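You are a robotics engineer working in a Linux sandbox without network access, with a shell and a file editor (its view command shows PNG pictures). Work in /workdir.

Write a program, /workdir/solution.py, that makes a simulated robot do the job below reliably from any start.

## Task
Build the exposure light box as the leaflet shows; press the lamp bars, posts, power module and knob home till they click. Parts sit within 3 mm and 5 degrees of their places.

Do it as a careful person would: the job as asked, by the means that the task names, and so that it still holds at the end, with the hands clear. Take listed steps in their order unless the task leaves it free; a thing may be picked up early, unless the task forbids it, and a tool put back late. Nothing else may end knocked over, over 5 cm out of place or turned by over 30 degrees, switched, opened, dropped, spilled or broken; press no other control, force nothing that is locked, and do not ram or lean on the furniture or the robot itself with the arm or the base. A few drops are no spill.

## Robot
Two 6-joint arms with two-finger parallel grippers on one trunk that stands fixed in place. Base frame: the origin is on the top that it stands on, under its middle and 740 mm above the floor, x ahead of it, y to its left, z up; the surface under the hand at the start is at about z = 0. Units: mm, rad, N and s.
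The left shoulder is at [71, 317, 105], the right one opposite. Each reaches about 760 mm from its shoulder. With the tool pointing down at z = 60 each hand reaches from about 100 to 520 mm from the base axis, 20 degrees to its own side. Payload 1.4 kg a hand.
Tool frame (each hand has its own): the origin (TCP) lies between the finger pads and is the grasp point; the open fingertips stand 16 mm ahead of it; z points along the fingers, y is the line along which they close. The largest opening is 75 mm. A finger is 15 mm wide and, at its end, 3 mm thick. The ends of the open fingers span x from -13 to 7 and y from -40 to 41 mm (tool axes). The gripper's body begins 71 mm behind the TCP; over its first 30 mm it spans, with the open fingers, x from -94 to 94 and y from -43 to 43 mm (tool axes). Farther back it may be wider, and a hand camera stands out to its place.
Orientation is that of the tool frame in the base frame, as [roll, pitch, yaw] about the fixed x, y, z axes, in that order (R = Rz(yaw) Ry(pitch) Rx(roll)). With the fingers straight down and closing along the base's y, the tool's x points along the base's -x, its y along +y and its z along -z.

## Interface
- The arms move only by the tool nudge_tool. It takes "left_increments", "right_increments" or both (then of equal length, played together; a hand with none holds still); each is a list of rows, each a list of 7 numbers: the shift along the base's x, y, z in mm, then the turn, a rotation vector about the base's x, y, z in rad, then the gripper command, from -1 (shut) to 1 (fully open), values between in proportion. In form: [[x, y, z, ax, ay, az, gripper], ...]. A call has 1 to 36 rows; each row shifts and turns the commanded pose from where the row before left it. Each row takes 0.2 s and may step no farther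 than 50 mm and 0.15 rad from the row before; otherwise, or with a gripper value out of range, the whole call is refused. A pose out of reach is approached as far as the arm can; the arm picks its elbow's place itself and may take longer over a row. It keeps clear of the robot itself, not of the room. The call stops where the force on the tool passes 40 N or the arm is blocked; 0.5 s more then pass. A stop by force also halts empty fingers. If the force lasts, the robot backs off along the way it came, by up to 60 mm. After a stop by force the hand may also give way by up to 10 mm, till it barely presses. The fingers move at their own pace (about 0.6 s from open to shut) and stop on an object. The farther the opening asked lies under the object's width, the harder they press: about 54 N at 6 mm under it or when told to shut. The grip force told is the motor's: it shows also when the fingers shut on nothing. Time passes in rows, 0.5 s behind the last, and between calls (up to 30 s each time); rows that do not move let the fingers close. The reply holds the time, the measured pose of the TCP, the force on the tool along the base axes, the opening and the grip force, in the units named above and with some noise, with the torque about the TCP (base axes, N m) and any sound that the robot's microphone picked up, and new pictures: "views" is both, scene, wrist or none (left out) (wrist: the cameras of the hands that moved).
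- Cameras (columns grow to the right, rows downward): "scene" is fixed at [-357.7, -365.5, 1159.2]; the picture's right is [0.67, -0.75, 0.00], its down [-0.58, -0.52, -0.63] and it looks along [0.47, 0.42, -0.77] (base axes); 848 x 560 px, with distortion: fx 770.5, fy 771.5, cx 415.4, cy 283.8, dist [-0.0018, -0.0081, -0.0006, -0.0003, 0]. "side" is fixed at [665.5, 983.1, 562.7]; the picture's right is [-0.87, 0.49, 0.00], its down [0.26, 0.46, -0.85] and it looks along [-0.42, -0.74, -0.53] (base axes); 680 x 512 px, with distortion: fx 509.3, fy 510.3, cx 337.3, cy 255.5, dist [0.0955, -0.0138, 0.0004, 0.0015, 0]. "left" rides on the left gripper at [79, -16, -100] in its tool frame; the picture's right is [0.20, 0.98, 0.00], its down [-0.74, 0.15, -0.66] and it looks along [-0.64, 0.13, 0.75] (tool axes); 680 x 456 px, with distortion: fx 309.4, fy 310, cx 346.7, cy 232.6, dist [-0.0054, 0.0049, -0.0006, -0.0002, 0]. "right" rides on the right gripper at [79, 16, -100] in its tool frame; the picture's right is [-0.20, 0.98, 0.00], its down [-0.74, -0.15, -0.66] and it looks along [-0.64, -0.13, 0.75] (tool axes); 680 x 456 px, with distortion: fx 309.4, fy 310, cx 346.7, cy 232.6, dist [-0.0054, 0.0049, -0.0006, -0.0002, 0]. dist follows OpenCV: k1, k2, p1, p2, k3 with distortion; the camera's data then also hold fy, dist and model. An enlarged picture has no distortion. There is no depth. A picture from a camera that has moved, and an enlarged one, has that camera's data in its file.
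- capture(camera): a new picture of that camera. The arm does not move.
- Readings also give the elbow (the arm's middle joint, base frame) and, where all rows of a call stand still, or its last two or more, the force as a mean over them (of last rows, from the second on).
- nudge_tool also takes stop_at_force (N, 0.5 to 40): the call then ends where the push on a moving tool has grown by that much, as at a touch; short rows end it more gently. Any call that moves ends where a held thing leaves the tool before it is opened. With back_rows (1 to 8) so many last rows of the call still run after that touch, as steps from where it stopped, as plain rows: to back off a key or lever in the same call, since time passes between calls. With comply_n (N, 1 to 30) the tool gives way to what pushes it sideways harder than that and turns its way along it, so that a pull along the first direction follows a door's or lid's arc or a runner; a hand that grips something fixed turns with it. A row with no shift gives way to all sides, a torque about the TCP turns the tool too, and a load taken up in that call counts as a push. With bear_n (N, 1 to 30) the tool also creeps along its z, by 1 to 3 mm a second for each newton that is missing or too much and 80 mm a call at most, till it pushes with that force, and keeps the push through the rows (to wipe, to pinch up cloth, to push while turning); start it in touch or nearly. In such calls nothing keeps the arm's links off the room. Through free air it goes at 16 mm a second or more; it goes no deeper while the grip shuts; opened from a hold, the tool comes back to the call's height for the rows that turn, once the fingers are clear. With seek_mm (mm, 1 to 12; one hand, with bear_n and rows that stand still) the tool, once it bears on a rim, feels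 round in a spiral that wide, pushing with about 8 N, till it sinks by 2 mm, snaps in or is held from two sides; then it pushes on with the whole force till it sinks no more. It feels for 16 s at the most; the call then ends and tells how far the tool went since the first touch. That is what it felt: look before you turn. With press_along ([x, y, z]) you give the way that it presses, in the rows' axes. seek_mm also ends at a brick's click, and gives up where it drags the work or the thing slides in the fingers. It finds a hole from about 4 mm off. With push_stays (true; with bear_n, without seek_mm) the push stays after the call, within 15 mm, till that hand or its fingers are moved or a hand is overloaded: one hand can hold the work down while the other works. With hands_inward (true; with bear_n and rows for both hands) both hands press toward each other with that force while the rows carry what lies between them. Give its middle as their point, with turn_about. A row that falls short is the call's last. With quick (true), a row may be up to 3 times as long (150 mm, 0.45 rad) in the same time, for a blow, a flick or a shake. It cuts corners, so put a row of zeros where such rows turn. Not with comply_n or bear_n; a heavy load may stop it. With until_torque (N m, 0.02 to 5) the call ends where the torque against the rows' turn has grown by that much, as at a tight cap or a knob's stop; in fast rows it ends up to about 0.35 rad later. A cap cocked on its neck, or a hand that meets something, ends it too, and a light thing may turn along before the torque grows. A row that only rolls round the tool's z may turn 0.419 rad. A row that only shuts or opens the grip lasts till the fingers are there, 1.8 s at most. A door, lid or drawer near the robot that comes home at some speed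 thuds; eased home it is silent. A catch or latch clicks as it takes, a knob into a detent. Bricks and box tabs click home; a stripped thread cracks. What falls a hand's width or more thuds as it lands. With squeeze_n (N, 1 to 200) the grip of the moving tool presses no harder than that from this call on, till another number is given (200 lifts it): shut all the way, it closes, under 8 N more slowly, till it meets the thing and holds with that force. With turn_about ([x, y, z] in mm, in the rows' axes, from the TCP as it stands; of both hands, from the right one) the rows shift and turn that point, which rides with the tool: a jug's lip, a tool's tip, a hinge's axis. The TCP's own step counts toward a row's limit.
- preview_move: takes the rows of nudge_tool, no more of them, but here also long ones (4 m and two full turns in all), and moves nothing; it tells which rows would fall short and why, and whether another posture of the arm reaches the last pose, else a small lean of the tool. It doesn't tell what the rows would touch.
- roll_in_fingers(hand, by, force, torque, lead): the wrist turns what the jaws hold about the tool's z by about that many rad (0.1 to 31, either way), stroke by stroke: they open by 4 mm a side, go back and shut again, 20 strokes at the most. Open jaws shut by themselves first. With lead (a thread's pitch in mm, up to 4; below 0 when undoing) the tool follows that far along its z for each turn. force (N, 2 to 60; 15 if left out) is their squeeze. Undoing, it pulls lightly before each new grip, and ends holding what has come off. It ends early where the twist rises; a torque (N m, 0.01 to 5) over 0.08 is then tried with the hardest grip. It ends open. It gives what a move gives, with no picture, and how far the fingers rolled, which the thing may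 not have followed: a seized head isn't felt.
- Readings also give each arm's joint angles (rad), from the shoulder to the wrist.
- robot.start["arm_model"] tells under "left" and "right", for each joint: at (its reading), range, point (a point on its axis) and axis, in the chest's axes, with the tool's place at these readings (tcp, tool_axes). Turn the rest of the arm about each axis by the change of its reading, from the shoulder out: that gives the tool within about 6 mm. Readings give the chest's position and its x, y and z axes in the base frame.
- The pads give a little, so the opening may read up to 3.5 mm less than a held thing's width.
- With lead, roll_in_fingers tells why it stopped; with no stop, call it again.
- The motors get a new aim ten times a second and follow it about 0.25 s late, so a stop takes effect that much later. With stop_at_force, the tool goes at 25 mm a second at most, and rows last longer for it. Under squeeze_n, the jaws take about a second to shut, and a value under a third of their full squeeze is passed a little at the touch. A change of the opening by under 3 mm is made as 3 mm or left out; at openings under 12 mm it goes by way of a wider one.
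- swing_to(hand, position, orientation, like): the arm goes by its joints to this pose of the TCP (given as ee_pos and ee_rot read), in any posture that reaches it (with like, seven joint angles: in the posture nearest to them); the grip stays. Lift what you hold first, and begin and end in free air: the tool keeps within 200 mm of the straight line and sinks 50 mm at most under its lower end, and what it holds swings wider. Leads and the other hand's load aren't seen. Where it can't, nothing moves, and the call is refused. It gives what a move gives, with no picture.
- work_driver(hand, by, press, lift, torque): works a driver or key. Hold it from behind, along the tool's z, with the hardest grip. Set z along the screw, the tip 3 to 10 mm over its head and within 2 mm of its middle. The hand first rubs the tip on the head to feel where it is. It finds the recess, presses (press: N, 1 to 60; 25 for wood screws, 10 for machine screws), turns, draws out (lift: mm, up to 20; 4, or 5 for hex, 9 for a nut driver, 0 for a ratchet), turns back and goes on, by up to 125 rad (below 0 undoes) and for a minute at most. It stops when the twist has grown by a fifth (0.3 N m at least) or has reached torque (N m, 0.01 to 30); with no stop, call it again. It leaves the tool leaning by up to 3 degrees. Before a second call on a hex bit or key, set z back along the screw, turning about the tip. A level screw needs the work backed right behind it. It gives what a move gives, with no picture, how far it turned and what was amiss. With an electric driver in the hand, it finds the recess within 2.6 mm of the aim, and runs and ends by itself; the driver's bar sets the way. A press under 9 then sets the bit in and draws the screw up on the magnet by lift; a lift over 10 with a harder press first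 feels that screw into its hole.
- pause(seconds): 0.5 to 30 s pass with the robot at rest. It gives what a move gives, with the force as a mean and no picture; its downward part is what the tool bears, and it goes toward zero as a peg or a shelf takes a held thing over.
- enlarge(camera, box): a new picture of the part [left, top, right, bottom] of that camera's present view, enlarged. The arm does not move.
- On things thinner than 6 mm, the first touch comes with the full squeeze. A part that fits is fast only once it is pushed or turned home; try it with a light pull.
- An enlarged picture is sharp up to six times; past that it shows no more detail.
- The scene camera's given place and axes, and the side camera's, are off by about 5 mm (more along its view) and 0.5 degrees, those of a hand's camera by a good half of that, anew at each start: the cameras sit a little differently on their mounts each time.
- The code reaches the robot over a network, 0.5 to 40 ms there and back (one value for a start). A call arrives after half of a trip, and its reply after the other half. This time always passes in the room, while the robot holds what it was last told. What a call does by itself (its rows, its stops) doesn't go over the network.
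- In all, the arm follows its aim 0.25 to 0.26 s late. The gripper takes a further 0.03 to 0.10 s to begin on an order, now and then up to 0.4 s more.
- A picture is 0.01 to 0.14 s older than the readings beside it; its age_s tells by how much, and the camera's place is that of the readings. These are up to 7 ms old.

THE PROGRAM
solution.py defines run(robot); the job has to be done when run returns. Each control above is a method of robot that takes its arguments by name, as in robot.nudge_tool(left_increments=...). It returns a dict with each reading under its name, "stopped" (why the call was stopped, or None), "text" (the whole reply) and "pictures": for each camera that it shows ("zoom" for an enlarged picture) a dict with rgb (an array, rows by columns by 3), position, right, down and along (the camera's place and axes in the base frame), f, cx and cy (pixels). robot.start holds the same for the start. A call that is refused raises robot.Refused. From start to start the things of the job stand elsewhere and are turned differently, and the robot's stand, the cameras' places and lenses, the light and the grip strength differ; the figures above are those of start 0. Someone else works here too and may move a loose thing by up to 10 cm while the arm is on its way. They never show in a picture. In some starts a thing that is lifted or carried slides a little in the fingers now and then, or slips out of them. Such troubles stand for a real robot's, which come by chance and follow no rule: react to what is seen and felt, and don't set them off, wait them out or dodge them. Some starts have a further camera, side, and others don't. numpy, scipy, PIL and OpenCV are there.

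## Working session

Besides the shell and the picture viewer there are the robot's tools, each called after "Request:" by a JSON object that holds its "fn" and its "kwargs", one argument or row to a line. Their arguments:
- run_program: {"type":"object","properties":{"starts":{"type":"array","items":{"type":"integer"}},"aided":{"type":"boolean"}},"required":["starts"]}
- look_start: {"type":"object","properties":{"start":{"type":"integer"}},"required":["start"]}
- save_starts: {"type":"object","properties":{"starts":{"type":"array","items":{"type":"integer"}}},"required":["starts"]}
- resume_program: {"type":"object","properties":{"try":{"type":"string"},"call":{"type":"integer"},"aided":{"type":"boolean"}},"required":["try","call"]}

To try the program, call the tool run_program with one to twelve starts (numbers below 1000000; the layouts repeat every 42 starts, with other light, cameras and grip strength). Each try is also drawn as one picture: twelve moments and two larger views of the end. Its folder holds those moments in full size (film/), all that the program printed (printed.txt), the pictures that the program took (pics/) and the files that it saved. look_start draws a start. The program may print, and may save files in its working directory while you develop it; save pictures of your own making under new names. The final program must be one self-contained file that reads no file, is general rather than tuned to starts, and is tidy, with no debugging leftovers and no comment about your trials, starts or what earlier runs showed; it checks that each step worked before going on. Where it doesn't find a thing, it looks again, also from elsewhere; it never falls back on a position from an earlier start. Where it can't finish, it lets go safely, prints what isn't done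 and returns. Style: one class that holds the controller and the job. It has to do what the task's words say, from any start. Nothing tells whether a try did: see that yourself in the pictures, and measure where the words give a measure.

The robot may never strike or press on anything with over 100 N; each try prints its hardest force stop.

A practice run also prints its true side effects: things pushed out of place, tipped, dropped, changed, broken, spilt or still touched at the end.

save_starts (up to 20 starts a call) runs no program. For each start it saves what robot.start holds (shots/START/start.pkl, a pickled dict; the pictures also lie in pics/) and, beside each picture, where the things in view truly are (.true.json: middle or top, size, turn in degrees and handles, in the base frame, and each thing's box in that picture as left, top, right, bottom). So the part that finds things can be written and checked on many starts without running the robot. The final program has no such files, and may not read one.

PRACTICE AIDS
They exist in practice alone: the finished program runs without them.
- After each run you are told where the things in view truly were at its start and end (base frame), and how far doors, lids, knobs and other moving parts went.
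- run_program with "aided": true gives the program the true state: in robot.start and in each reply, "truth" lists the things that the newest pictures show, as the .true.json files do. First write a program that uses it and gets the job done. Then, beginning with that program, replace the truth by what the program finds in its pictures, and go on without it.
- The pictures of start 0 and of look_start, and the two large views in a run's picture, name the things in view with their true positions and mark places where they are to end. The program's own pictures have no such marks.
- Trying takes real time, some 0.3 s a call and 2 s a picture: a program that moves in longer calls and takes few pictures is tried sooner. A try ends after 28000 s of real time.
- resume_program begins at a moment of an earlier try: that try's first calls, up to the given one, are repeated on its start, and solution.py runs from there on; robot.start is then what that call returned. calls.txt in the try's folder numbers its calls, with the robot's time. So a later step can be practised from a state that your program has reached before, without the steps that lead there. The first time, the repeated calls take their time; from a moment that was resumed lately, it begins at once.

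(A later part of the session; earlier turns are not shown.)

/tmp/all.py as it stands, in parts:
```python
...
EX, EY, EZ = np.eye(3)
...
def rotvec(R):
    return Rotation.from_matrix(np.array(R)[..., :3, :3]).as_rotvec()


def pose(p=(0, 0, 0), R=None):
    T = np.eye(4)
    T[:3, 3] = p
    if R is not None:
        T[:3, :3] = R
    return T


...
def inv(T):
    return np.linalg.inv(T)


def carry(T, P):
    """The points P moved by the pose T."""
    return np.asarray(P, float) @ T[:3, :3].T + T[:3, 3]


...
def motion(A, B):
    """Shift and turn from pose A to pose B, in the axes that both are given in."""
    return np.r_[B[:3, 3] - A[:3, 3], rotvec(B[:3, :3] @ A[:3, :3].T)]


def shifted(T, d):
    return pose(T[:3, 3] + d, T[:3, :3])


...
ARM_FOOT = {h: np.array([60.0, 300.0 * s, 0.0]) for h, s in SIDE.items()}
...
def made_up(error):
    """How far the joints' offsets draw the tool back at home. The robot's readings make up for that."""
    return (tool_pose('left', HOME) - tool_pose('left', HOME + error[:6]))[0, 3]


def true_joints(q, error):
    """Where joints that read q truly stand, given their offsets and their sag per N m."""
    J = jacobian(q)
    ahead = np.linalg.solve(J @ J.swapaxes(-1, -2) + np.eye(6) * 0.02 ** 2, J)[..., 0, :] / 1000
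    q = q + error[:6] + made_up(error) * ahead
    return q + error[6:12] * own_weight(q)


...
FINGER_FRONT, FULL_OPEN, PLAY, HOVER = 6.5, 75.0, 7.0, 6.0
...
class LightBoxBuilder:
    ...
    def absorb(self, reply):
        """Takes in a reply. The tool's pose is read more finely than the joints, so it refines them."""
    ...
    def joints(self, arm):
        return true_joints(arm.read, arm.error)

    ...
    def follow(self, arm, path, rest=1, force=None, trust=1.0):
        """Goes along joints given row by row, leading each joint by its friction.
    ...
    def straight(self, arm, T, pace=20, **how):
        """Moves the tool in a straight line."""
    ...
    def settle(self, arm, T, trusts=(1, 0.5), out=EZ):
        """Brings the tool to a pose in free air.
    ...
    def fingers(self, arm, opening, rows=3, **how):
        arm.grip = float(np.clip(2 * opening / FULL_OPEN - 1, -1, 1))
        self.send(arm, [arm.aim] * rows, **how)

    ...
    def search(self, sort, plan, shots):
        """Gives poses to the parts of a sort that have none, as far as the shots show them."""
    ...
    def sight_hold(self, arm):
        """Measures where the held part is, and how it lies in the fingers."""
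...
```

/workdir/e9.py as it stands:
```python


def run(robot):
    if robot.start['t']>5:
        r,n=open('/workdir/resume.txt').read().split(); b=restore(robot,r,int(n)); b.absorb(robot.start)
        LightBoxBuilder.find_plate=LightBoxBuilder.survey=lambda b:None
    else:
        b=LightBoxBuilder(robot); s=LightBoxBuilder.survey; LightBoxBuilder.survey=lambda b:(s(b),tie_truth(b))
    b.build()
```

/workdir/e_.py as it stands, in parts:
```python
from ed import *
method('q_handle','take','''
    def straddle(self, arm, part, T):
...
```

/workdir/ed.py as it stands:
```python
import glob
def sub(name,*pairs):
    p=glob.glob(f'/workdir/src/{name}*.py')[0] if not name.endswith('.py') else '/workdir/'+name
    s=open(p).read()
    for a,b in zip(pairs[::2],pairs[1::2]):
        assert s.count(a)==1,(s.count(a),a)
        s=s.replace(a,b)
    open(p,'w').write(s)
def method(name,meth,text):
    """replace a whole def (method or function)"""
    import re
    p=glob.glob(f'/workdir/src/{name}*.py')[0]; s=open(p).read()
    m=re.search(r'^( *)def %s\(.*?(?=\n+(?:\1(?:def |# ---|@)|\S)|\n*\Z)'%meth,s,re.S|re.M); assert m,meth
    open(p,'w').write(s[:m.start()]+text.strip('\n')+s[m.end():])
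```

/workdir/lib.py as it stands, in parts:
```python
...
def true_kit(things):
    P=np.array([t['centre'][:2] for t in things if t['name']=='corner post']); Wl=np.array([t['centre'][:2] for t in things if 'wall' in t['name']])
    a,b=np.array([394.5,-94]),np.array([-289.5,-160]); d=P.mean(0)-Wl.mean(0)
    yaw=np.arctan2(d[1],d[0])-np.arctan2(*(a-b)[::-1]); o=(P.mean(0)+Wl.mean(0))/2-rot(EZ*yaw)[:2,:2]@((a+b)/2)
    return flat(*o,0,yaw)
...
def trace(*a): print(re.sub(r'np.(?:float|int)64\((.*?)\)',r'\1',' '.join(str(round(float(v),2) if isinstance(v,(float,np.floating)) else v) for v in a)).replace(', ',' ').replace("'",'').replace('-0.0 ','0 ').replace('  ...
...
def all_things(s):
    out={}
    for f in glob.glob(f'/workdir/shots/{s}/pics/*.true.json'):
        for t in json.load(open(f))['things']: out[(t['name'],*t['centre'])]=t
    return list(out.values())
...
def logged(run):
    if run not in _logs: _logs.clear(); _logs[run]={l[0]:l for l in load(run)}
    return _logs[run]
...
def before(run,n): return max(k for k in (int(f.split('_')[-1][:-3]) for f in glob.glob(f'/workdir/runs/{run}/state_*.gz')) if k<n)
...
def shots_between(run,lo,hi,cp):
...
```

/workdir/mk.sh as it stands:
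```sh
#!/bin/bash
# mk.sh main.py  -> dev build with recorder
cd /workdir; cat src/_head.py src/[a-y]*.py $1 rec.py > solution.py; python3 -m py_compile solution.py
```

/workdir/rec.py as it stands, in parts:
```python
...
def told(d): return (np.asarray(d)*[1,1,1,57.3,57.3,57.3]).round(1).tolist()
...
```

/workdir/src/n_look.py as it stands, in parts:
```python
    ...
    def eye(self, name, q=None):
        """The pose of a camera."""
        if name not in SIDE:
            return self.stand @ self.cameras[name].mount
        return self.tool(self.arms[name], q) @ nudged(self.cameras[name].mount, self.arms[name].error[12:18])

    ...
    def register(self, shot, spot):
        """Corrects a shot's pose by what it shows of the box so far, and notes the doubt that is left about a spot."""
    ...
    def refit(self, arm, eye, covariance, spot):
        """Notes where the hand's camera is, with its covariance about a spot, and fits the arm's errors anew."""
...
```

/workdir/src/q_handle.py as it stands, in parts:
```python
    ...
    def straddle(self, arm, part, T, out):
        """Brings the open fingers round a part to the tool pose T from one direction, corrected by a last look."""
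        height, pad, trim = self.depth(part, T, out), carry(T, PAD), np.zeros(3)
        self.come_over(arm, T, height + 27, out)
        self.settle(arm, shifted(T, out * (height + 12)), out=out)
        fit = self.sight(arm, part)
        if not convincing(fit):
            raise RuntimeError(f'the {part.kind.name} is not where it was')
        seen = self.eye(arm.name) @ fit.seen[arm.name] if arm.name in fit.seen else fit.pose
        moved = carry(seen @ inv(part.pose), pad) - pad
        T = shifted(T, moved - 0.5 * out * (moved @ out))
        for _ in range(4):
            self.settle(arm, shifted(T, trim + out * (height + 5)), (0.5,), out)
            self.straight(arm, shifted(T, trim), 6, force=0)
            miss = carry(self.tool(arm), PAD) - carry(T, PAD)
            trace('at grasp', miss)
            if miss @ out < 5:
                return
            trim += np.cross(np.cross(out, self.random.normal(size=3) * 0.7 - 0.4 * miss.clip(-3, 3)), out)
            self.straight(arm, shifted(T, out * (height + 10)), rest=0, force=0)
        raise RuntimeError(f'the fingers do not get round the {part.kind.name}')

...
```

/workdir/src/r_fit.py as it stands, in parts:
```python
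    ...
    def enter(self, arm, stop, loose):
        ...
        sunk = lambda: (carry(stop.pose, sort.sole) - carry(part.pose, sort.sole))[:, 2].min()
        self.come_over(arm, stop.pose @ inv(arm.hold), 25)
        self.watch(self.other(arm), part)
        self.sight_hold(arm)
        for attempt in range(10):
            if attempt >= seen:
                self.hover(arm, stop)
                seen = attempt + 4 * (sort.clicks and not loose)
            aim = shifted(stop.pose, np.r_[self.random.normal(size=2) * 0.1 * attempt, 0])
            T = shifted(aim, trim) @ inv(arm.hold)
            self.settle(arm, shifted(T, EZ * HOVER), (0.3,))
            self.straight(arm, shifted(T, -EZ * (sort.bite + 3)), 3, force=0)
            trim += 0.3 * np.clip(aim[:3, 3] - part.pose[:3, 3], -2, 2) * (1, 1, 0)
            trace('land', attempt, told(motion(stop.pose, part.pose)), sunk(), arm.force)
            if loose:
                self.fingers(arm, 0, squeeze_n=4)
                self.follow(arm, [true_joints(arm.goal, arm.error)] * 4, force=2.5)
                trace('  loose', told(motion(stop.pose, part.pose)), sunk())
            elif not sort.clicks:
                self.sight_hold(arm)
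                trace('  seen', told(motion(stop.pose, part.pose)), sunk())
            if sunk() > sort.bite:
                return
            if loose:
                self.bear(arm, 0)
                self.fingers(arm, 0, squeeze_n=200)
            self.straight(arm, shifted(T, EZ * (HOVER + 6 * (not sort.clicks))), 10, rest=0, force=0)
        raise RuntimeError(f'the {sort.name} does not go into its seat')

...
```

```bash
cd /workdir && sed -n '/def refit/,/def place_stand/p' src/n_look.py src/o_find.py | grep -v "trace(" | head -45; cat > t85.py <<'EOF'
# camera poses during wall entry against the arm model; refit with them
from lib import *
import sys
run,h,lo,hi=sys.argv[1],sys.argv[2],int(sys.argv[3]),int(sys.argv[4])
b,sh=shots_between(run,lo,hi,before(run,lo)); arm=b.arms[h]; spot=np.array([0,80,120.])
L=logged(run); data=[]
for s in sh:
    if s.name!=h: continue
    n=s.n
    while L[n][1]!='nudge_tool': n-=1
    b.absorb(L[n][3]); before_=s.pose; b.register(s,spot); data.append((s.n,arm.read,s))
def show():
    print('made up',round(made_up(arm.error),1),(arm.error[:12]*1000).round(1),len(arm.sightings))
    for n,q,s in data:
        arm.read=q; E=b.eye(h); D=s.pose@inv(E)
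        print(n,(q*1000).round(),'true',(b.joints(arm)[1:4]*1000).round(),'ev',round(s.evidence),(carry(D,spot)-spot).round(1),np.degrees(rotvec(D)).round(2))
show()
for n,q,s in data[1:5]:
    arm.read=q; b.refit(arm,s.pose,s.doubt@s.doubt.T,s.spot)
show()
EOF
python3 t85.py 041_start78 left 663 737 | cut -c1-170
```

```text
    def refit(self, arm, eye, covariance, spot):
        """Notes where the hand's camera is, with its covariance about a spot, and fits the arm's errors anew."""
        lever = np.stack([gap(eye, turned(eye, d, spot)) / 1e-4 for d in np.eye(6) * 1e-4], 1)
        doubt = lever @ covariance @ lever.T + np.diag(np.repeat((0.4, 0.002), 3) ** 2)
        arm.sightings.append(Record(read=arm.read, eye=eye, weight=inv(np.linalg.cholesky(doubt))))
        own, foot = arm.sightings, pose(ARM_FOOT[arm.name])
        stand = lambda error: nudged(self.stand @ foot, error[18:]) @ inv(foot)

        def misses(u):
            error = u * ARM_SPREAD
            tools = stand(error) @ tool_pose(arm.name, true_joints(np.array([s.read for s in own]), error))
            off = gap(np.array([s.eye for s in own]), tools @ nudged(self.cameras[arm.name].mount, error[12:18]))
            return np.concatenate([u] + [s.weight @ d for s, d in zip(own, off)])

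        fit = least_squares(misses, arm.error / ARM_SPREAD, loss='soft_l1', f_scale=2.5, max_nfev=25)
        arm.error = fit.x * ARM_SPREAD
        arm.stand = stand(arm.error)

    def calibrate(self):
        """Learns where the hands and all cameras truly are against the plate. Gives the shots taken."""
        shots = []
        self.park_both()
        for arm in sorted(self.arms.values(), key=lambda a: np.linalg.norm(carry(self.stand, ARM_FOOT[a.name]))):
            good = (shot for shot in (self.sight_plate(arm) for _ in range(14)) if shot)
            own = list(itertools.islice(good, 8))
            if len(own) < 4:
                raise RuntimeError(f'the {arm.name} camera does not make out the plate')
            shots += own
            self.park(arm)
        self.place_stand()
        self.fixed = list(filter(self.place_camera, self.fixed))
        return shots

    def place_stand(self):
made up -15.5 [ -0.   -1.   13.4 -76.6   5.   55.8   0.    0.9  -0.5   4.2   4.8   6.7] 14
669 [ -144.   837. -1033.  1530.  -695.  1463.] true [ 713. -786. 1349.] ev 68 [-2.   6.  -4.9] [-0.21  0.36  0.69]
676 [-148.  785. -883. 1478. -691. 1472.] true [ 683. -679. 1317.] ev 72 [ 0.1  2.6 -2.6] [-0.05  0.24  0.41]
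683 [-148.  803. -908. 1472. -699. 1466.] true [ 697. -696. 1308.] ev 80 [ 0.3  3.2 -2.5] [-0.05  0.29  0.36]
690 [-145.  759. -786. 1390. -684. 1471.] true [ 668. -605. 1241.] ev 95 [ 0.9  1.6 -1.3] [-0.02  0.16  0.12]
698 [-148.  824. -926. 1491. -682. 1470.] true [ 715. -708. 1323.] ev 88 [ 0.3  4.  -3.3] [-0.19  0.37  0.37]
705 [-146.  800. -894. 1478. -687. 1469.] true [ 696. -686. 1316.] ev 76 [ 0.2  3.  -2.5] [-0.07  0.36  0.34]
712 [-146.  771. -801. 1399. -685. 1470.] true [ 679. -616. 1247.] ev 103 [ 0.6  1.8 -1.6] [-0.09  0.14  0.09]
720 [-145.  838. -962. 1511. -684. 1474.] true [ 723. -732. 1338.] ev 84 [ 0.3  4.5 -3.6] [-0.18  0.35  0.42]
727 [-147.  791. -889. 1474. -683. 1470.] true [ 688. -683. 1313.] ev 74 [ 0.1  2.9 -2.6] [-0.07  0.21  0.42]
734 [-147.  753. -780. 1390. -686. 1469.] true [ 663. -601. 1242.] ev 85 [ 0.5  1.1 -1.1] [-0.    0.17  0.12]
made up -14.7 [ -0.   -3.7  25.1 -84.3   4.8  56.6  -0.    1.5  -1.1   6.9   9.3   6.5] 18
669 [ -144.   837. -1033.  1530.  -695.  1463.] true [ 724. -790. 1349.] ev 68 [-1.8  4.5 -3.7] [-0.11  0.22  0.6 ]
676 [-148.  785. -883. 1478. -691. 1472.] true [ 693. -681. 1315.] ev 72 [ 0.3  1.3 -1.4] [0.02 0.11 0.32]
683 [-148.  803. -908. 1472. -699. 1466.] true [ 707. -699. 1306.] ev 80 [ 0.5  1.9 -1.4] [0.03 0.15 0.27]
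690 [-145.  759. -786. 1390. -684. 1471.] true [ 678. -606. 1238.] ev 95 [ 1.   0.4 -0.1] [0.05 0.02 0.04]
698 [-148.  824. -926. 1491. -682. 1470.] true [ 726. -711. 1321.] ev 88 [ 0.5  2.7 -2.1] [-0.11  0.23  0.28]
705 [-146.  800. -894. 1478. -687. 1469.] true [ 706. -688. 1314.] ev 76 [ 0.4  1.6 -1.3] [0.01 0.22 0.26]
712 [-146.  771. -801. 1399. -685. 1470.] true [ 688. -617. 1245.] ev 103 [ 0.7  0.6 -0.4] [-0.01  0.    0.01]
720 [-145.  838. -962. 1511. -684. 1474.] true [ 734. -736. 1336.] ev 84 [ 0.4  3.1 -2.4] [-0.09  0.22  0.33]
727 [-147.  791. -889. 1474. -683. 1470.] true [ 698. -686. 1311.] ev 74 [ 0.2  1.6 -1.4] [0.01 0.08 0.34]
734 [-147.  753. -780. 1390. -686. 1469.] true [ 672. -602. 1239.] ev 85 [ 0.7 -0.1  0.1] [0.07 0.03 0.03]
```

```bash
cd /workdir && cat > t86.py <<'EOF'
# landings of non-clicking parts: read vs seen
import glob,re,sys
for f in sorted(sum((glob.glob(f'runs/{a}*/trace.txt') for a in sys.argv[1:]),[])):
    cur=[];name=''
    for l in open(f):
        m=re.search(r'plan (\w+ \w+) \S+ \[\((\w+) \[(\S+) (\S+) (\S+)\] (\d+) \S+ ([\d.]+)\)\]$',l)
        if m: name=f'{m[1]} {m[3][:-2]},{m[4][:-2]} lean{m[6]} p{m[7]}'
        m=re.search(r'land \d+ \[(.*?)\] (\S+)',l)
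        if m: land=m
        m=re.search(r'  seen \[(.*?)\] (\S+)',l)
        if m: a,c=land[1].split(),m[1].split(); cur.append(f'({a[1]},{float(land[2]):.1f}>{c[0]},{c[1]},{float(m[2]):.1f})')
        if 'SEATED' in l or 'MISHAP' in l:
            if len(cur)>1: print(f[5:-10],name,' '.join(cur).replace('.0',''),'OK' if 'SEATED' in l else 'FAIL')
            cur=[]
EOF
python3 t86.py 035 036 037 041
```

```text
035_start131 short wall 105, lean30 p0.0 (1.3,0.8>-0.7,1.1,0.8) (-0.7,6.2>-0.2,-1,6.2) OK
035_start149 long wall 0,80 lean50 p2.2 (1,-0.1>-0.8,1.5,0.1) (-0.1,3.9>-0.4,0.4,3.8) (-0.1,3.5>-0.6,0.3,2.7) (0.4,7.4>-0.6,0.3,7.3) OK
035_start152 long wall 0,80 lean40 p2.2 (3.1,0.5>0.9,3.3,0.1) (-1,6.7>-1,0.5,6.2) OK
035_start155 long wall 0,80 lean21 p2.2 (-0.1,0.5>-1.8,-0.2,0.1) (-0.3,4.9>-0.8,0.1,5.1) OK
035_start155 short wall 105, lean20 p0.0 (0.7,-1.5>-1.3,0.7,-1.8) (0.2,6.5>-0.3,0.4,6.5) OK
035_start47 short wall 105, lean30 p0.0 (1.2,0>-0.8,1.6,-0.6) (0.4,0.8>-0.5,1,0.6) (0.4,0.1>-0.5,1.2,-0.1) (0.2,3.7>-0.1,0.6,3.7) (0.4,4.2>-0.2,0.6,4.3) OK
036_start108 pressure lid 0, lean30 p0.0 (0,3.6>-0.9,0,3.5) (-1.3,6.4>0,-1.3,6.5) OK
036_start109 long wall 0,80 lean61 p4.9 (0,2>-1.1,-0.1,1.7) (0.6,5>-0.3,0.4,5) OK
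036_start109 short wall -105, lean40 p0.0 (0.5,-1.4>-2.2,-0.2,-1.6) (-0.1,5.2>-0.6,-0.7,5.2) OK
036_start109 short wall 105, lean40 p0.0 (0.8,1.7>0.6,1,1.3) (0.2,5>-0.3,0.2,4.8) OK
036_start111 long wall 0,80 lean31 p3.6 (0.2,0.5>-1.7,0.3,0.1) (-0.1,4.9>-0.7,0,5.2) OK
036_start111 short wall 105, lean20 p0.0 (1.5,0.1>-0.8,1.5,-0.1) (0.4,7>-0.5,0.4,6.8) OK
036_start111 glass top 0, lean20 p0.0 (0.3,5.2>-0.8,0.2,4.9) (0.4,7>-0.2,0.4,7.6) OK
036_start84 long wall 0,80 lean19 p7.5 (0.1,0.5>-1.6,0.4,0.2) (0,4.1>-0.5,0.4,3.6) (0.2,1.6>-0.7,0.7,1.4) (1.1,6>-0.5,1.1,6) FAIL
036_start85 long wall 0,80 lean33 p6.2 (1.3,4>0.7,0.1,2.6) (1,3.4>-0.7,0.1,2.1) (-0.5,1.4>-0.6,-1.4,0.2) (1.7,6.1>-0.4,0.7,5.1) OK
036_start85 short wall -105, lean30 p0.0 (0.8,0.4>-1.4,1.2,-0) (-1.1,6.3>-0.5,-1.2,6.3) OK
037_start126 long wall 0,-80 lean30 p0.0 (0.6,3.7>-0.8,0.6,3.9) (0.6,5.3>-0.8,0.7,5.3) OK
037_start126 short wall 105, lean30 p0.0 (0.6,2.1>-0.4,0.9,1.9) (1.5,0.3>-1,1.8,-0.1) (0,5.9>-0.2,0,5.7) OK
037_start133 long wall 0,80 lean32 p4.9 (0.2,1>-1.7,0.5,0.2) (0.1,2.6>-0.6,0.2,2.5) (0.3,6.9>-0.6,0.7,6.8) OK
037_start138 long wall 0,80 lean32 p6.2 (-0.2,1.4>-1.2,0,0.6) (0.4,4>-0.8,0.5,3.5) (0.4,4.2>-0.7,0.7,3.7) (0.5,5.4>0.7,0.6,4.5) OK
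037_start139 long wall 0,80 lean33 p6.2 (1.4,-0.2>-1.9,1.3,0.1) (1.3,6.1>-0.9,1,6.9) OK
037_start139 short wall 105, lean30 p0.0 (1.6,0.5>-0.8,1.8,-0) (0,6.6>-0.5,0.5,6.3) OK
037_start139 glass top 0, lean30 p0.0 (0.8,-0.9>-1.1,1,-1.1) (0.6,5.4>-0.3,0.2,5) (-0.4,5.9>0.2,-0.9,6) OK
037_start151 long wall 0,80 lean61 p4.9 (0.2,0.7>-1.8,-0.2,0.3) (1.4,7.5>-0.7,0.9,8) OK
041_start120 long wall 0,80 lean42 p6.2 (2.1,1.2>-1.8,0.7,0.2) (1.5,2.1>-1.9,-1,0.2) (0.2,2.6>-0.4,-3.4,0.1) (0.1,2>0.9,-2.3,-0) (2.5,5.6>0.6,0.5,4.1) OK
041_start120 short wall -105, lean30 p0.0 (0.7,0.1>-1.1,0.7,-0.2) (-0.4,5.8>0,-0.4,5.8) OK
041_start120 pressure lid 0, lean30 p0.0 (0.5,4>-0.9,0.4,4) (0.5,3.6>-1.6,0.7,3.5) (-0.6,7.1>1,-0.5,6.8) OK
041_start123 long wall 0,80 lean17 p6.2 (-0.5,0.8>-1.9,-0.1,0.2) (0.7,6.6>0.7,1.1,6.2) OK
041_start36 long wall 0,80 lean42 p6.2 (1,1.3>-1.9,-1.9,-0.5) (1.3,2.7>0.8,-0.3,1.1) (0.4,1.2>0.4,-1.8,-0.7) (-0.1,1.7>-0.6,-2.9,-0.1) (0.1,2.4>-1.3,-3,0) (0.3,1.9>-1.2,-1.7,-0) (0.9,2>-1.2,-1.7,-0) (0.5,1.5>-0.8,-2.8,-0.6) (-0.4,2.2>0.3,-3,-0.2) (-0.9,1.6>-0.8,-3.1,-0.2) FAIL
041_start36 long wall 0,80 lean42 p7.5 (0.5,1.8>-0.6,-2.2,-0.1) (0.1,1.9>-1.8,-2.2,-0.2) (0.8,1.8>-1.4,-1.8,-0) (-0.4,1.6>0.8,-2.6,0) (1.2,0>-1.9,0.4,-0.2) (0.1,2.3>-0.4,-2.2,0.1) (-1.7,2.4>-0.8,-4.2,0.1) (1.8,3.1>0.9,-0.7,1.2) (2.5,6>-1.1,0.9,4.6) OK
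041_start39 long wall 0,-80 lean10 p0.0 (-0.1,0.1>-2,-0.1,-0.1) (0.5,0.2>-2,0.5,-0) (0,-8.2>4.1,-0.1,-9.2) (1.1,-6.9>4.3,1,-9.2) (-0.4,-3.6>4.4,-0.5,-9.1) (-0.5,0.3>-2,-0.6,-0.1) (-0.7,0.2>-2,-0.7,-0.1) (0,7.4>0.3,-0.3,7.4) OK
041_start78 long wall 0,80 lean42 p6.2 (2,2.9>-0.8,-0.5,1.2) (2.2,4.5>-0.4,0.1,3.1) (0.4,1.6>0.4,-2.2,-0.4) (0.3,2.1>0,-2.7,-0) (0.5,2.1>-1.4,-2.3,0.1) (-0.8,2.2>-0.4,-3.7,0) (-0.9,2.1>1.2,-3.2,0.1) (-0.5,1.7>0.2,-3.7,-0.7) (-1.4,3.2>2.5,-6.3,-0.1) (1.9,1.4>2.2,0,-0) FAIL
041_start78 long wall 0,80 lean41 p6.2 (1.1,2.4>-1.6,-2.1,0.1) (2,3>-1,-0.2,1) (-1.1,2.8>-0.5,-4.9,-0.2) (0.3,1.3>1.2,-2.8,-1) (1.1,1.8>-1.6,-1,0.2) (-0.4,2.6>-0.2,-3.5,0.1) (0.2,1.6>-0.3,-2.4,-0.1) (0.3,2.2>-0.8,-2.4,0.1) (1.2,2.2>-1.4,-1.5,-0.1) (0.6,2.5>0.5,-2.7,0.1) FAIL
041_start78 long wall 0,80 lean41 p7.5 (2.3,3>-0.6,0.4,1.7) (0.7,2.8>-0.9,-0.5,1) (-0.2,1.4>-1.6,-1.6,0.3) (-0.6,1.5>-0.6,-2.5,0.1) (0.3,1.6>0.1,-2,-0.1) (-1.1,1.4>2.4,-2.8,-0.2) (1.1,2.5>-0.8,0,1.5) (1.7,4.8>0.7,0.5,3.5) (-1.2,1.8>-2.3,-3.5,0.2) (-0.6,1.5>-0.7,-2.6,-0.5) FAIL
041_start78 long wall 0,80 lean19 p7.5 (0.6,1.9>-1.6,-1.6,0.2) (1.5,2.6>-0.4,-1.4,0.2) (2.1,3.2>-0.9,-0.4,1.1) (2.2,3.5>0.9,0.1,2.1) (0,1.7>-1.8,-2.4,0.2) (-0.8,2>-0.3,-3.5,0.1) (-0.4,1.8>0,-2.5,0.1) (-0.4,2.3>-0.7,-3.3,0.1) (0.5,2.2>0.7,-2,0.3) (2.1,2.4>-0.6,0,0.7) FAIL
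041_start78 long wall 0,80 lean16 p7.5 (1.5,1.8>-1.7,-0.6,0.2) (1.9,4.1>-0.7,0.3,3) (0.2,2.1>0.3,-2.7,-0) (1.8,3.9>0.6,0.1,2.4) (-0.4,1.7>-1,-3.8,-0.7) (0,1.6>0.2,-2.7,-0.1) (-0.5,1.8>-0.6,-2.1,0.2) (-0.4,2.6>1,-3.7,0.2) (-0.4,1.1>0.9,-2.7,-0.5) (2.9,5>0.7,0.3,3.2) FAIL
041_start78 long wall 0,80 lean17 p7.5 (2.2,2.4>-0.7,-0.1,0.3) (1.8,2.5>-0.8,0.2,0.8) (1.6,3>-0.7,-0.3,1.3) (1.2,1.9>-1.3,-0.7,0.7) (-1.8,3>-0.4,-5.2,0.2) (1.6,3.7>0.7,0.1,2.6) (-0.5,1.7>-1.1,-2.8,0.2) (2.3,6.2>-0.5,1.1,5.5) OK
041_start78 glass top 0, lean30 p0.0 (0.9,0.1>-1.3,0.7,-0) (-0.2,4.8>-0.7,0,4.6) (0.2,4.2>-0.8,0.2,3.8) (-0.4,6.4>0.3,-0.5,6) OK
```

```bash
cd /workdir && for r in 39 81 123; do echo == $r; grep -E -A7 "plan lamp bar 2[0-9]\.|plan lamp bar [3-9][0-9]\." runs/041_start$r/trace.txt | sed -E 's/reg \[.*\] moved/moved/; s/ t[0-9]+\]/]/; s/\.0\b//g; s/\[\((side|scene|right|left) [0-9]+ .*\)\] moved/moved/' | cut -c1-190 | head -14; grep -B3 MISHAP runs/041_start$r/trace.txt | sed -E 's/reg \[.*\] moved/moved/; s/ t[0-9]+\]/]/; s/\.0\b//g' | cut -c1-170; done; echo == 120; grep -B16 -A3 MISHAP runs/041_start120/trace.txt | sed -E 's/reg \[.*\] moved/moved/; s/ t[0-9]+\]/]/; s/\.0\b//g; s/\[\((side|scene|right|left) [0-9]+ .*\)\] moved/moved/' | cut -c1-170
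```

```text
== 39
[216] plan lamp bar 23.1 [(right [512 82 -0] 47 1.5 [-0.2 0 0.3]) (right [-285 -265 0] 48 6.9 4.1) (right [-285 -265 0] 0 7.8 4.1) (right [0 -54 33] 0 2.8 0)]
[220] inspect lamp bar [169 43 46 38] 0.91 0.75 moved [0.8 -0.1 0.7 -0.1 -0.3 -0] true ([0.9 0.3 0.4] 0.4 0)
[220] CP
[220] plan lamp bar 22.89 [(right [513 82 0] 48 2 [-0.2 0 0.3]) (right [266 -342 0] 48 6.9 4.1) (right [266 -342 0] 0 7.8 4.1) (right [0 -54 33] 0 2.8 0)]
[228] sight 0.88 0.78 moved [-0.3 0.3 0 0 0.1 0] sd [1 0.8 0.8 0.2 0.3 0.1] true ([0.6 0.5 0.4] 0.4 0)
[230] at grasp [-0.22  1.34  4.99]
[231] shut 14.9 [-0.9 2.6 4.3 0.2 0.2 0.3]
[233] MISHAP RuntimeError(the right arm was stopped: stopped in row 4 (right hand): the held thing left the tool; the commanded pose is now the measured one)
[239] box scene 123.54 [0 0.2 0 0 0 -0]
[239] box side 57.75 [-0.3 0.1 0 0 0 -0]
[239] CP
[228] sight 0.88 0.78 [(side 275 0.84 [0.3 -0.3 -0.1]) (scene 200 0.88 [-0.3 0 -0.3]) (right 131 0.98 [-0.4 1.3 1.2])] moved [-0.3 0.3 0 0 0.1 0] sd [1 0.8 0.8 0.2 0.3 0.
[230] at grasp [-0.22  1.34  4.99]
[231] shut 14.9 [-0.9 2.6 4.3 0.2 0.2 0.3]
[233] MISHAP RuntimeError(the right arm was stopped: stopped in row 4 (right hand): the held thing left the tool; the commanded pose is now the measured one)
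--
[1041] CP
[1041] plan glass top 0.37 [(right [0 0 102] 30 14.4 0)]
[1042] travel: the right arm was stopped: stopped in row 6 (right hand): the held thing left the tool; the commanded pose is now the measured one
[1042] MISHAP RuntimeError(the right arm was stopped: stopped in row 6 (right hand): the held thing left the tool; the commanded pose is now the measured one)
== 81
[223] plan lamp bar 23.12 [(right [512 82 -1] 47 1.1 [-0.2 0 0.3]) (right [207 -151 9] 48 6.9 3.9) (right [207 -151 9] 0 7.8 3.9) (right [0 -54 33] 0 2.8 0)]
[227] inspect lamp bar [117 14 34 30] 0.93 0.67 moved [0.6 -0.2 0.4 0 -0.1 0] true ([1.2 0.5 -0.3] 0.4 0)
[227] CP
[227] plan lamp bar 23.24 [(right [513 82 -0] 48 1.2 [-0.2 0 0.3]) (right [305 -323 0] 48 6.9 4.1) (right [305 -323 0] 0 7.8 4.1) (right [0 -54 33] 0 2.8 0)]
[236] sight 0.89 0.78 moved [-0.4 -0.2 -0.1 -0.1 -0.1 0] sd [1.1 0.6 0.5 0.2 0.3 0.2] true ([0.8 0.3 -0.4] 0.4 0)
[238] at grasp [-1.46  1.39  2.28]
[239] shut 15 [-0.1 4 3.7 0.4 -0.7 -0]
[246] hold 15 [0.79 0.8 0.85] 0.85 moved [1.2 0.1 -4.3 0.1 0 0.4] sd [1.4 1 1 0.2 0.3 0.2] true ([2.2 1.3 -0.4] -0.1 12)
[246] CP
[246] plan lamp bar 6.5 [(right [207 -132 9] 47 11.5 3.9) (right [207 -132 9] 0 7.8 3.9) (right [0 -54 33] 0 2.8 0)]
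[253] CP
== 123
[249] plan lamp bar 23.19 [(right [512 82 -0] 48 0.8 [-0.2 0 0.3]) (right [89 -189 9] 48 6.9 3.8) (right [89 -189 9] 0 7.8 3.8) (right [0 -54 33] 0 2.8 0)]
[253] inspect lamp bar [87] 0.95 0.65 moved [0.4 -0.2 0 0 0.3 -0.1] true ([1.7 -0.3 -0.3] 0.3 0)
[253] CP
[253] plan lamp bar 23.01 [(right [513 82 -0] 47 1.4 [-0.2 0 0.3]) (right [207 -132 9] 48 6.9 3.9) (right [207 -132 9] 0 7.8 3.9) (right [0 -54 33] 0 2.8 0)]
[261] sight 0.94 0.58 moved [-0.5 0.3 0.2 0.1 0.1 0.1] sd [1.2 1 1 0.3 0.4 0.2] true ([1.2 0 -0.1] 0.4 0)
[263] at grasp [0.29 1.52 5.94]
[266] at grasp [-0.46  0.42  1.82]
[267] shut 15 [-2.4 1.5 2.9 0.4 0.3 0.4]
[273] hold 15 [0.96] 0.83 moved [-0.9 2.7 -2 0.3 -0.6 0.7] sd [1.5 1 0.6 0.2 0.3 0.2] true ([1.2 -0.4 -0.6] -0.2 13)
[273] CP
[273] plan lamp bar 6.64 [(right [266 -323 0] 47 9.1 4.1) (right [266 -323 0] 0 7.8 4.1) (right [0 -54 33] 0 2.8 0)]
[235] make out lamp bar 5 [(0.62 33 [512 82 9]) (0.63 35 [512 81 9]) (0.69 54 [512 82 10]) (0.61 27 [513 83 8]) (0.51 3 [507 74 8]) (0.58 24 [511 81 9]) (0.39 -21 [497 54
[245] make out lamp bar 5 [(0.55 20 [511 82 9]) (0.52 9 [512 82 9]) (0.59 39 [513 82 9]) (0.55 21 [511 82 9]) (0.53 12 [509 81 11]) (0.66 69 [518 93 7]) (0.4 -48 [495 53 
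[245] study [69 39 21 20 12 9 -48 -67 -85 35 9 -14 -15 38 14 20 176] 0.88 0.87 [(right 249 0.84 [-0.5 0.7 -0]) (right 224 0.82 [-0.3 -0.1 -0.4]) (right 241 0.98 [0.3 -0.4
[245] MISHAP RuntimeError(no arm could take a lamp bar as it lay)
== 120
[92] hold 15 [0.82 0.82 0.82] 0.89 moved [1 4.2 -4.1 -0.3 -0.2 -0.2] sd [0.1 0.1 0.1 0.2 0.1 0.1] true ([0.3 0 0.4] -0.5 4)
[99] hold 15 [0.88] 0.88 moved [0.5 -2.5 1.5 0.1 -0.1 -0.1] sd [0.1 0.1 0.1 0.2 0.1 0.1] true ([-0.1 0.5 0.5] 0.2 4)
[106] hold 15 [0.85] 0.9 moved [0.1 1 -0.5 -0.1 -0.1 -0] sd [0.1 0.1 0.1 0.2 0.1 0.1] true ([-0.2 0.4 0.2] -0.4 4)
[108] land 0 [-0.7 2.1 -1 0.5 0.2 0.1] 0.64 [ 1.2 -0.9  0.8]
[110]   loose [-1.5 1.3 -3.3 0.6 0.4 0] 2.71
[119] sight 0.88 0.92 moved [-2.8 0.3 3.1 0.3 1.6 0.1] sd [0.1 0.1 0.1 0.3 0 0] true ([-0.2 0.6 0.1] -0.3 2)
[119] SEATED lamp bar False [-2.8 0.3 3.1 0.3 1.6 0.1]
[125] poke left 2.26 [-2.07 54.21 55.13] [ -0.  -0. -11.] [-0.6 0 1.4 -0.1 0.1 -0] 13.14
[126]   press 8 [0.2 -0.8 -1.3 -0.6 -0.2 -0.1] [-0.1 -0.2  9.6] 
[127]   press 12 [0.7 -1.7 -1.9 -0.6 -0.2 -0.1] [ 0.1 -1.  12. ] 
[128]   press 16 [0.7 -2.4 -2.5 -0.6 -0.3 -0] [ 0.6 -0.9 16.5] 
[129]   press 20 [-0.1 -3.4 -3.1 -1.1 0 0] [-0.1  0.2 20. ] 
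[130]   press 24 [-0.2 -5.6 -5.1 -1.6 0.1 0] [-0.8  0.2 24.4] 
[131]   press 28 [-0.6 -6.6 -9.8 -2.2 0.1 0] [-1.8  0.7 26.2] 
[132]   press 32 [-0.7 -7.2 -10.4 -2.3 0.1 0] [ 0.1 -0.8 30.2] 
[133]   press 36 [-0.1 -7.8 -10.7 -2.6 0.2 -0.1] [-0.8 -0.2 34.5] 
[136] MISHAP RuntimeError(the lamp bar did not go home)
[140] box scene 197.82 [0 0.1 0 0 0 0]
[140] box side 149.78 [0 -0.1 0 0 0 -0]
[140] CP
```

```bash
cd /workdir && cat > t87.py <<'EOF'
import glob,re,numpy as np,collections
z=[];first=collections.defaultdict(list);n=collections.defaultdict(list)
for f in sorted(glob.glob('runs/03[5-7]*/trace.txt')+glob.glob('runs/04*/trace.txt')):
    name='';k=0
    for l in open(f):
        m=re.search(r'plan (\w+ \w+) \S+ \[\((\w+)',l)
        if m: name=m[1]
        m=re.search(r'at grasp \[(.*?)\]',l)
        if m: z.append(np.array(m[1].split(),float))
        m=re.search(r'land (\d+) \[(.*?)\] (\S+)',l)
        if m:
            k+=1
            if m[1]=='0': first[name].append(np.array(m[2].split(),float)[:2])
        if 'SEATED' in l: n[name].append(k); k=0
z=np.array(z); print(len(z),z.mean(0),np.histogram(z[:,2],[-9,-1,0,1,2,2.5,3,4,5,7,99])[0])
for k,v in first.items(): print(k,len(v),np.median(v,0).round(2),np.std(v,0).round(2),np.bincount(np.minimum(n[k],10))[1:])
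EOF
python3 t87.py
```

```text
402 [-0.25174129  0.11679104  0.79766169] [ 17  95 156  84  10   9  16   7   4   4]
lamp bar 97 [-0.2  0.3] [0.44 0.46] [87  8  1  0  1]
power module 24 [-0.05  0.1 ] [0.35 0.26] [24]
timer knob 24 [-0.05  0.15] [0.56 0.34] [22  2]
corner post 96 [-0.1  0.1] [0.65 1.19] [77 14  0  5]
long wall 57 [-0.7  0.3] [0.64 0.79] [31  7  2  3  1  1  0  1  0  2]
short wall 46 [-0.3  0.4] [0.43 0.55] [36  8  1  0  1]
glass top 23 [-0.3  0.1] [0.39 0.49] [20  1  1  1]
pressure lid 23 [-0.5  0. ] [0.39 0.48] [21  1  1]
```

```bash
cd /workdir && python3 - <<'EOF'
from ed import *
sub('q_handle',"""            if miss @ out < 5:
                return
""","""            if 2.5 < miss @ out < 5:
                self.straight(arm, shifted(T, trim - out * (miss @ out - 1)), 6, force=0)
            if miss @ out < 5:
                return
""")
sub('r_fit',"""            aim = shifted(stop.pose, np.r_[self.random.normal(size=2) * 0.1 * attempt, 0])
            T = shifted(aim, trim) @ inv(arm.hold)
            self.settle(arm, shifted(T, EZ * HOVER), (0.3,))
            self.straight(arm, shifted(T, -EZ * (sort.bite + 3)), 3, force=0)
            trim += 0.3 * np.clip(aim[:3, 3] - part.pose[:3, 3], -2, 2) * (1, 1, 0)
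            trace('land', attempt, told(motion(stop.pose, part.pose)), sunk(), arm.force)
            if loose:
                self.fingers(arm, 0, squeeze_n=4)
                self.follow(arm, [true_joints(arm.goal, arm.error)] * 4, force=2.5)
                trace('  loose', told(motion(stop.pose, part.pose)), sunk())
            elif not sort.clicks:
                self.sight_hold(arm)
                trace('  seen', told(motion(stop.pose, part.pose)), sunk())
""","""            scatter, depth = self.random.normal(size=2) * 0.1 * attempt, sort.bite + 3
            aim = shifted(stop.pose, np.r_[scatter - sort.bite * stop.pose[:2, 2], 0])
            T = shifted(aim, trim) @ inv(arm.hold)
            self.settle(arm, shifted(T, EZ * HOVER), (0.3,))
            self.straight(arm, shifted(T, -EZ * (depth if sort.clicks else depth + min(attempt + 1, 4))), 3, force=0)
            trace('land', attempt, told(motion(stop.pose, part.pose)), sunk(), arm.force)
            if not sort.clicks:
                self.sight_hold(arm)
                trace('  seen', told(motion(stop.pose, part.pose)), sunk())
            trim += (0.3 if sort.clicks else 0.45) * np.clip(aim[:3, 3] - part.pose[:3, 3], -2, 2) * (1, 1, 0)
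            if loose:
                self.fingers(arm, 0, squeeze_n=4)
                self.follow(arm, [true_joints(arm.goal, arm.error)] * 4, force=2.5)
                trace('  loose', told(motion(stop.pose, part.pose)), sunk())
""")
EOF
python3 mock.py 36 MISHAP | tail -2; ./mk.sh e9.py
cat > t88.py <<'EOF'
# reach to the far wall's seat, per layout
from lib import *
out=[]
for s in range(42):
    K=true_kit(all_things(s)); d=min(np.linalg.norm(carry(K,(x,80,0))-f) for f in ARM_FOOT.values() for x in range(-72,73,24))
    far=max(min(np.linalg.norm(np.array(t['centre'])-f) for f in ARM_FOOT.values()) for t in all_things(s) if t['name'] in ('lamp bar','power module','timer knob','glass top'))
    out.append((round(d),s,round(far)))
print(sorted(out)[::-1])
EOF
python3 t88.py
```

```text
The light box is built.
36 ok 438 calls 795 s; cpu 37 6 detours
[(542, 25, 663), (542, 11, 755), (534, 35, 437), (522, 0, 534), (513, 13, 614), (512, 41, 499), (506, 8, 508), (505, 12, 566), (505, 2, 573), (501, 32, 456), (500, 36, 504), (499, 6, 583), (494, 38, 508), (493, 33, 518), (491, 21, 430), (491, 10, 485), (490, 39, 717), (490, 24, 474), (489, 19, 444), (489, 18, 620), (489, 1, 597), (486, 31, 635), (485, 5, 432), (484, 14, 444), (481, 37, 535), (480, 22, 533), (476, 15, 542), (474, 23, 423), (474, 17, 636), (473, 7, 489), (470, 26, 438), (467, 27, 541), (461, 28, 541), (455, 20, 424), (440, 16, 444), (439, 3, 459), (438, 29, 451), (436, 34, 495), (423, 4, 484), (421, 30, 474), (408, 9, 490), (376, 40, 510)]
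```

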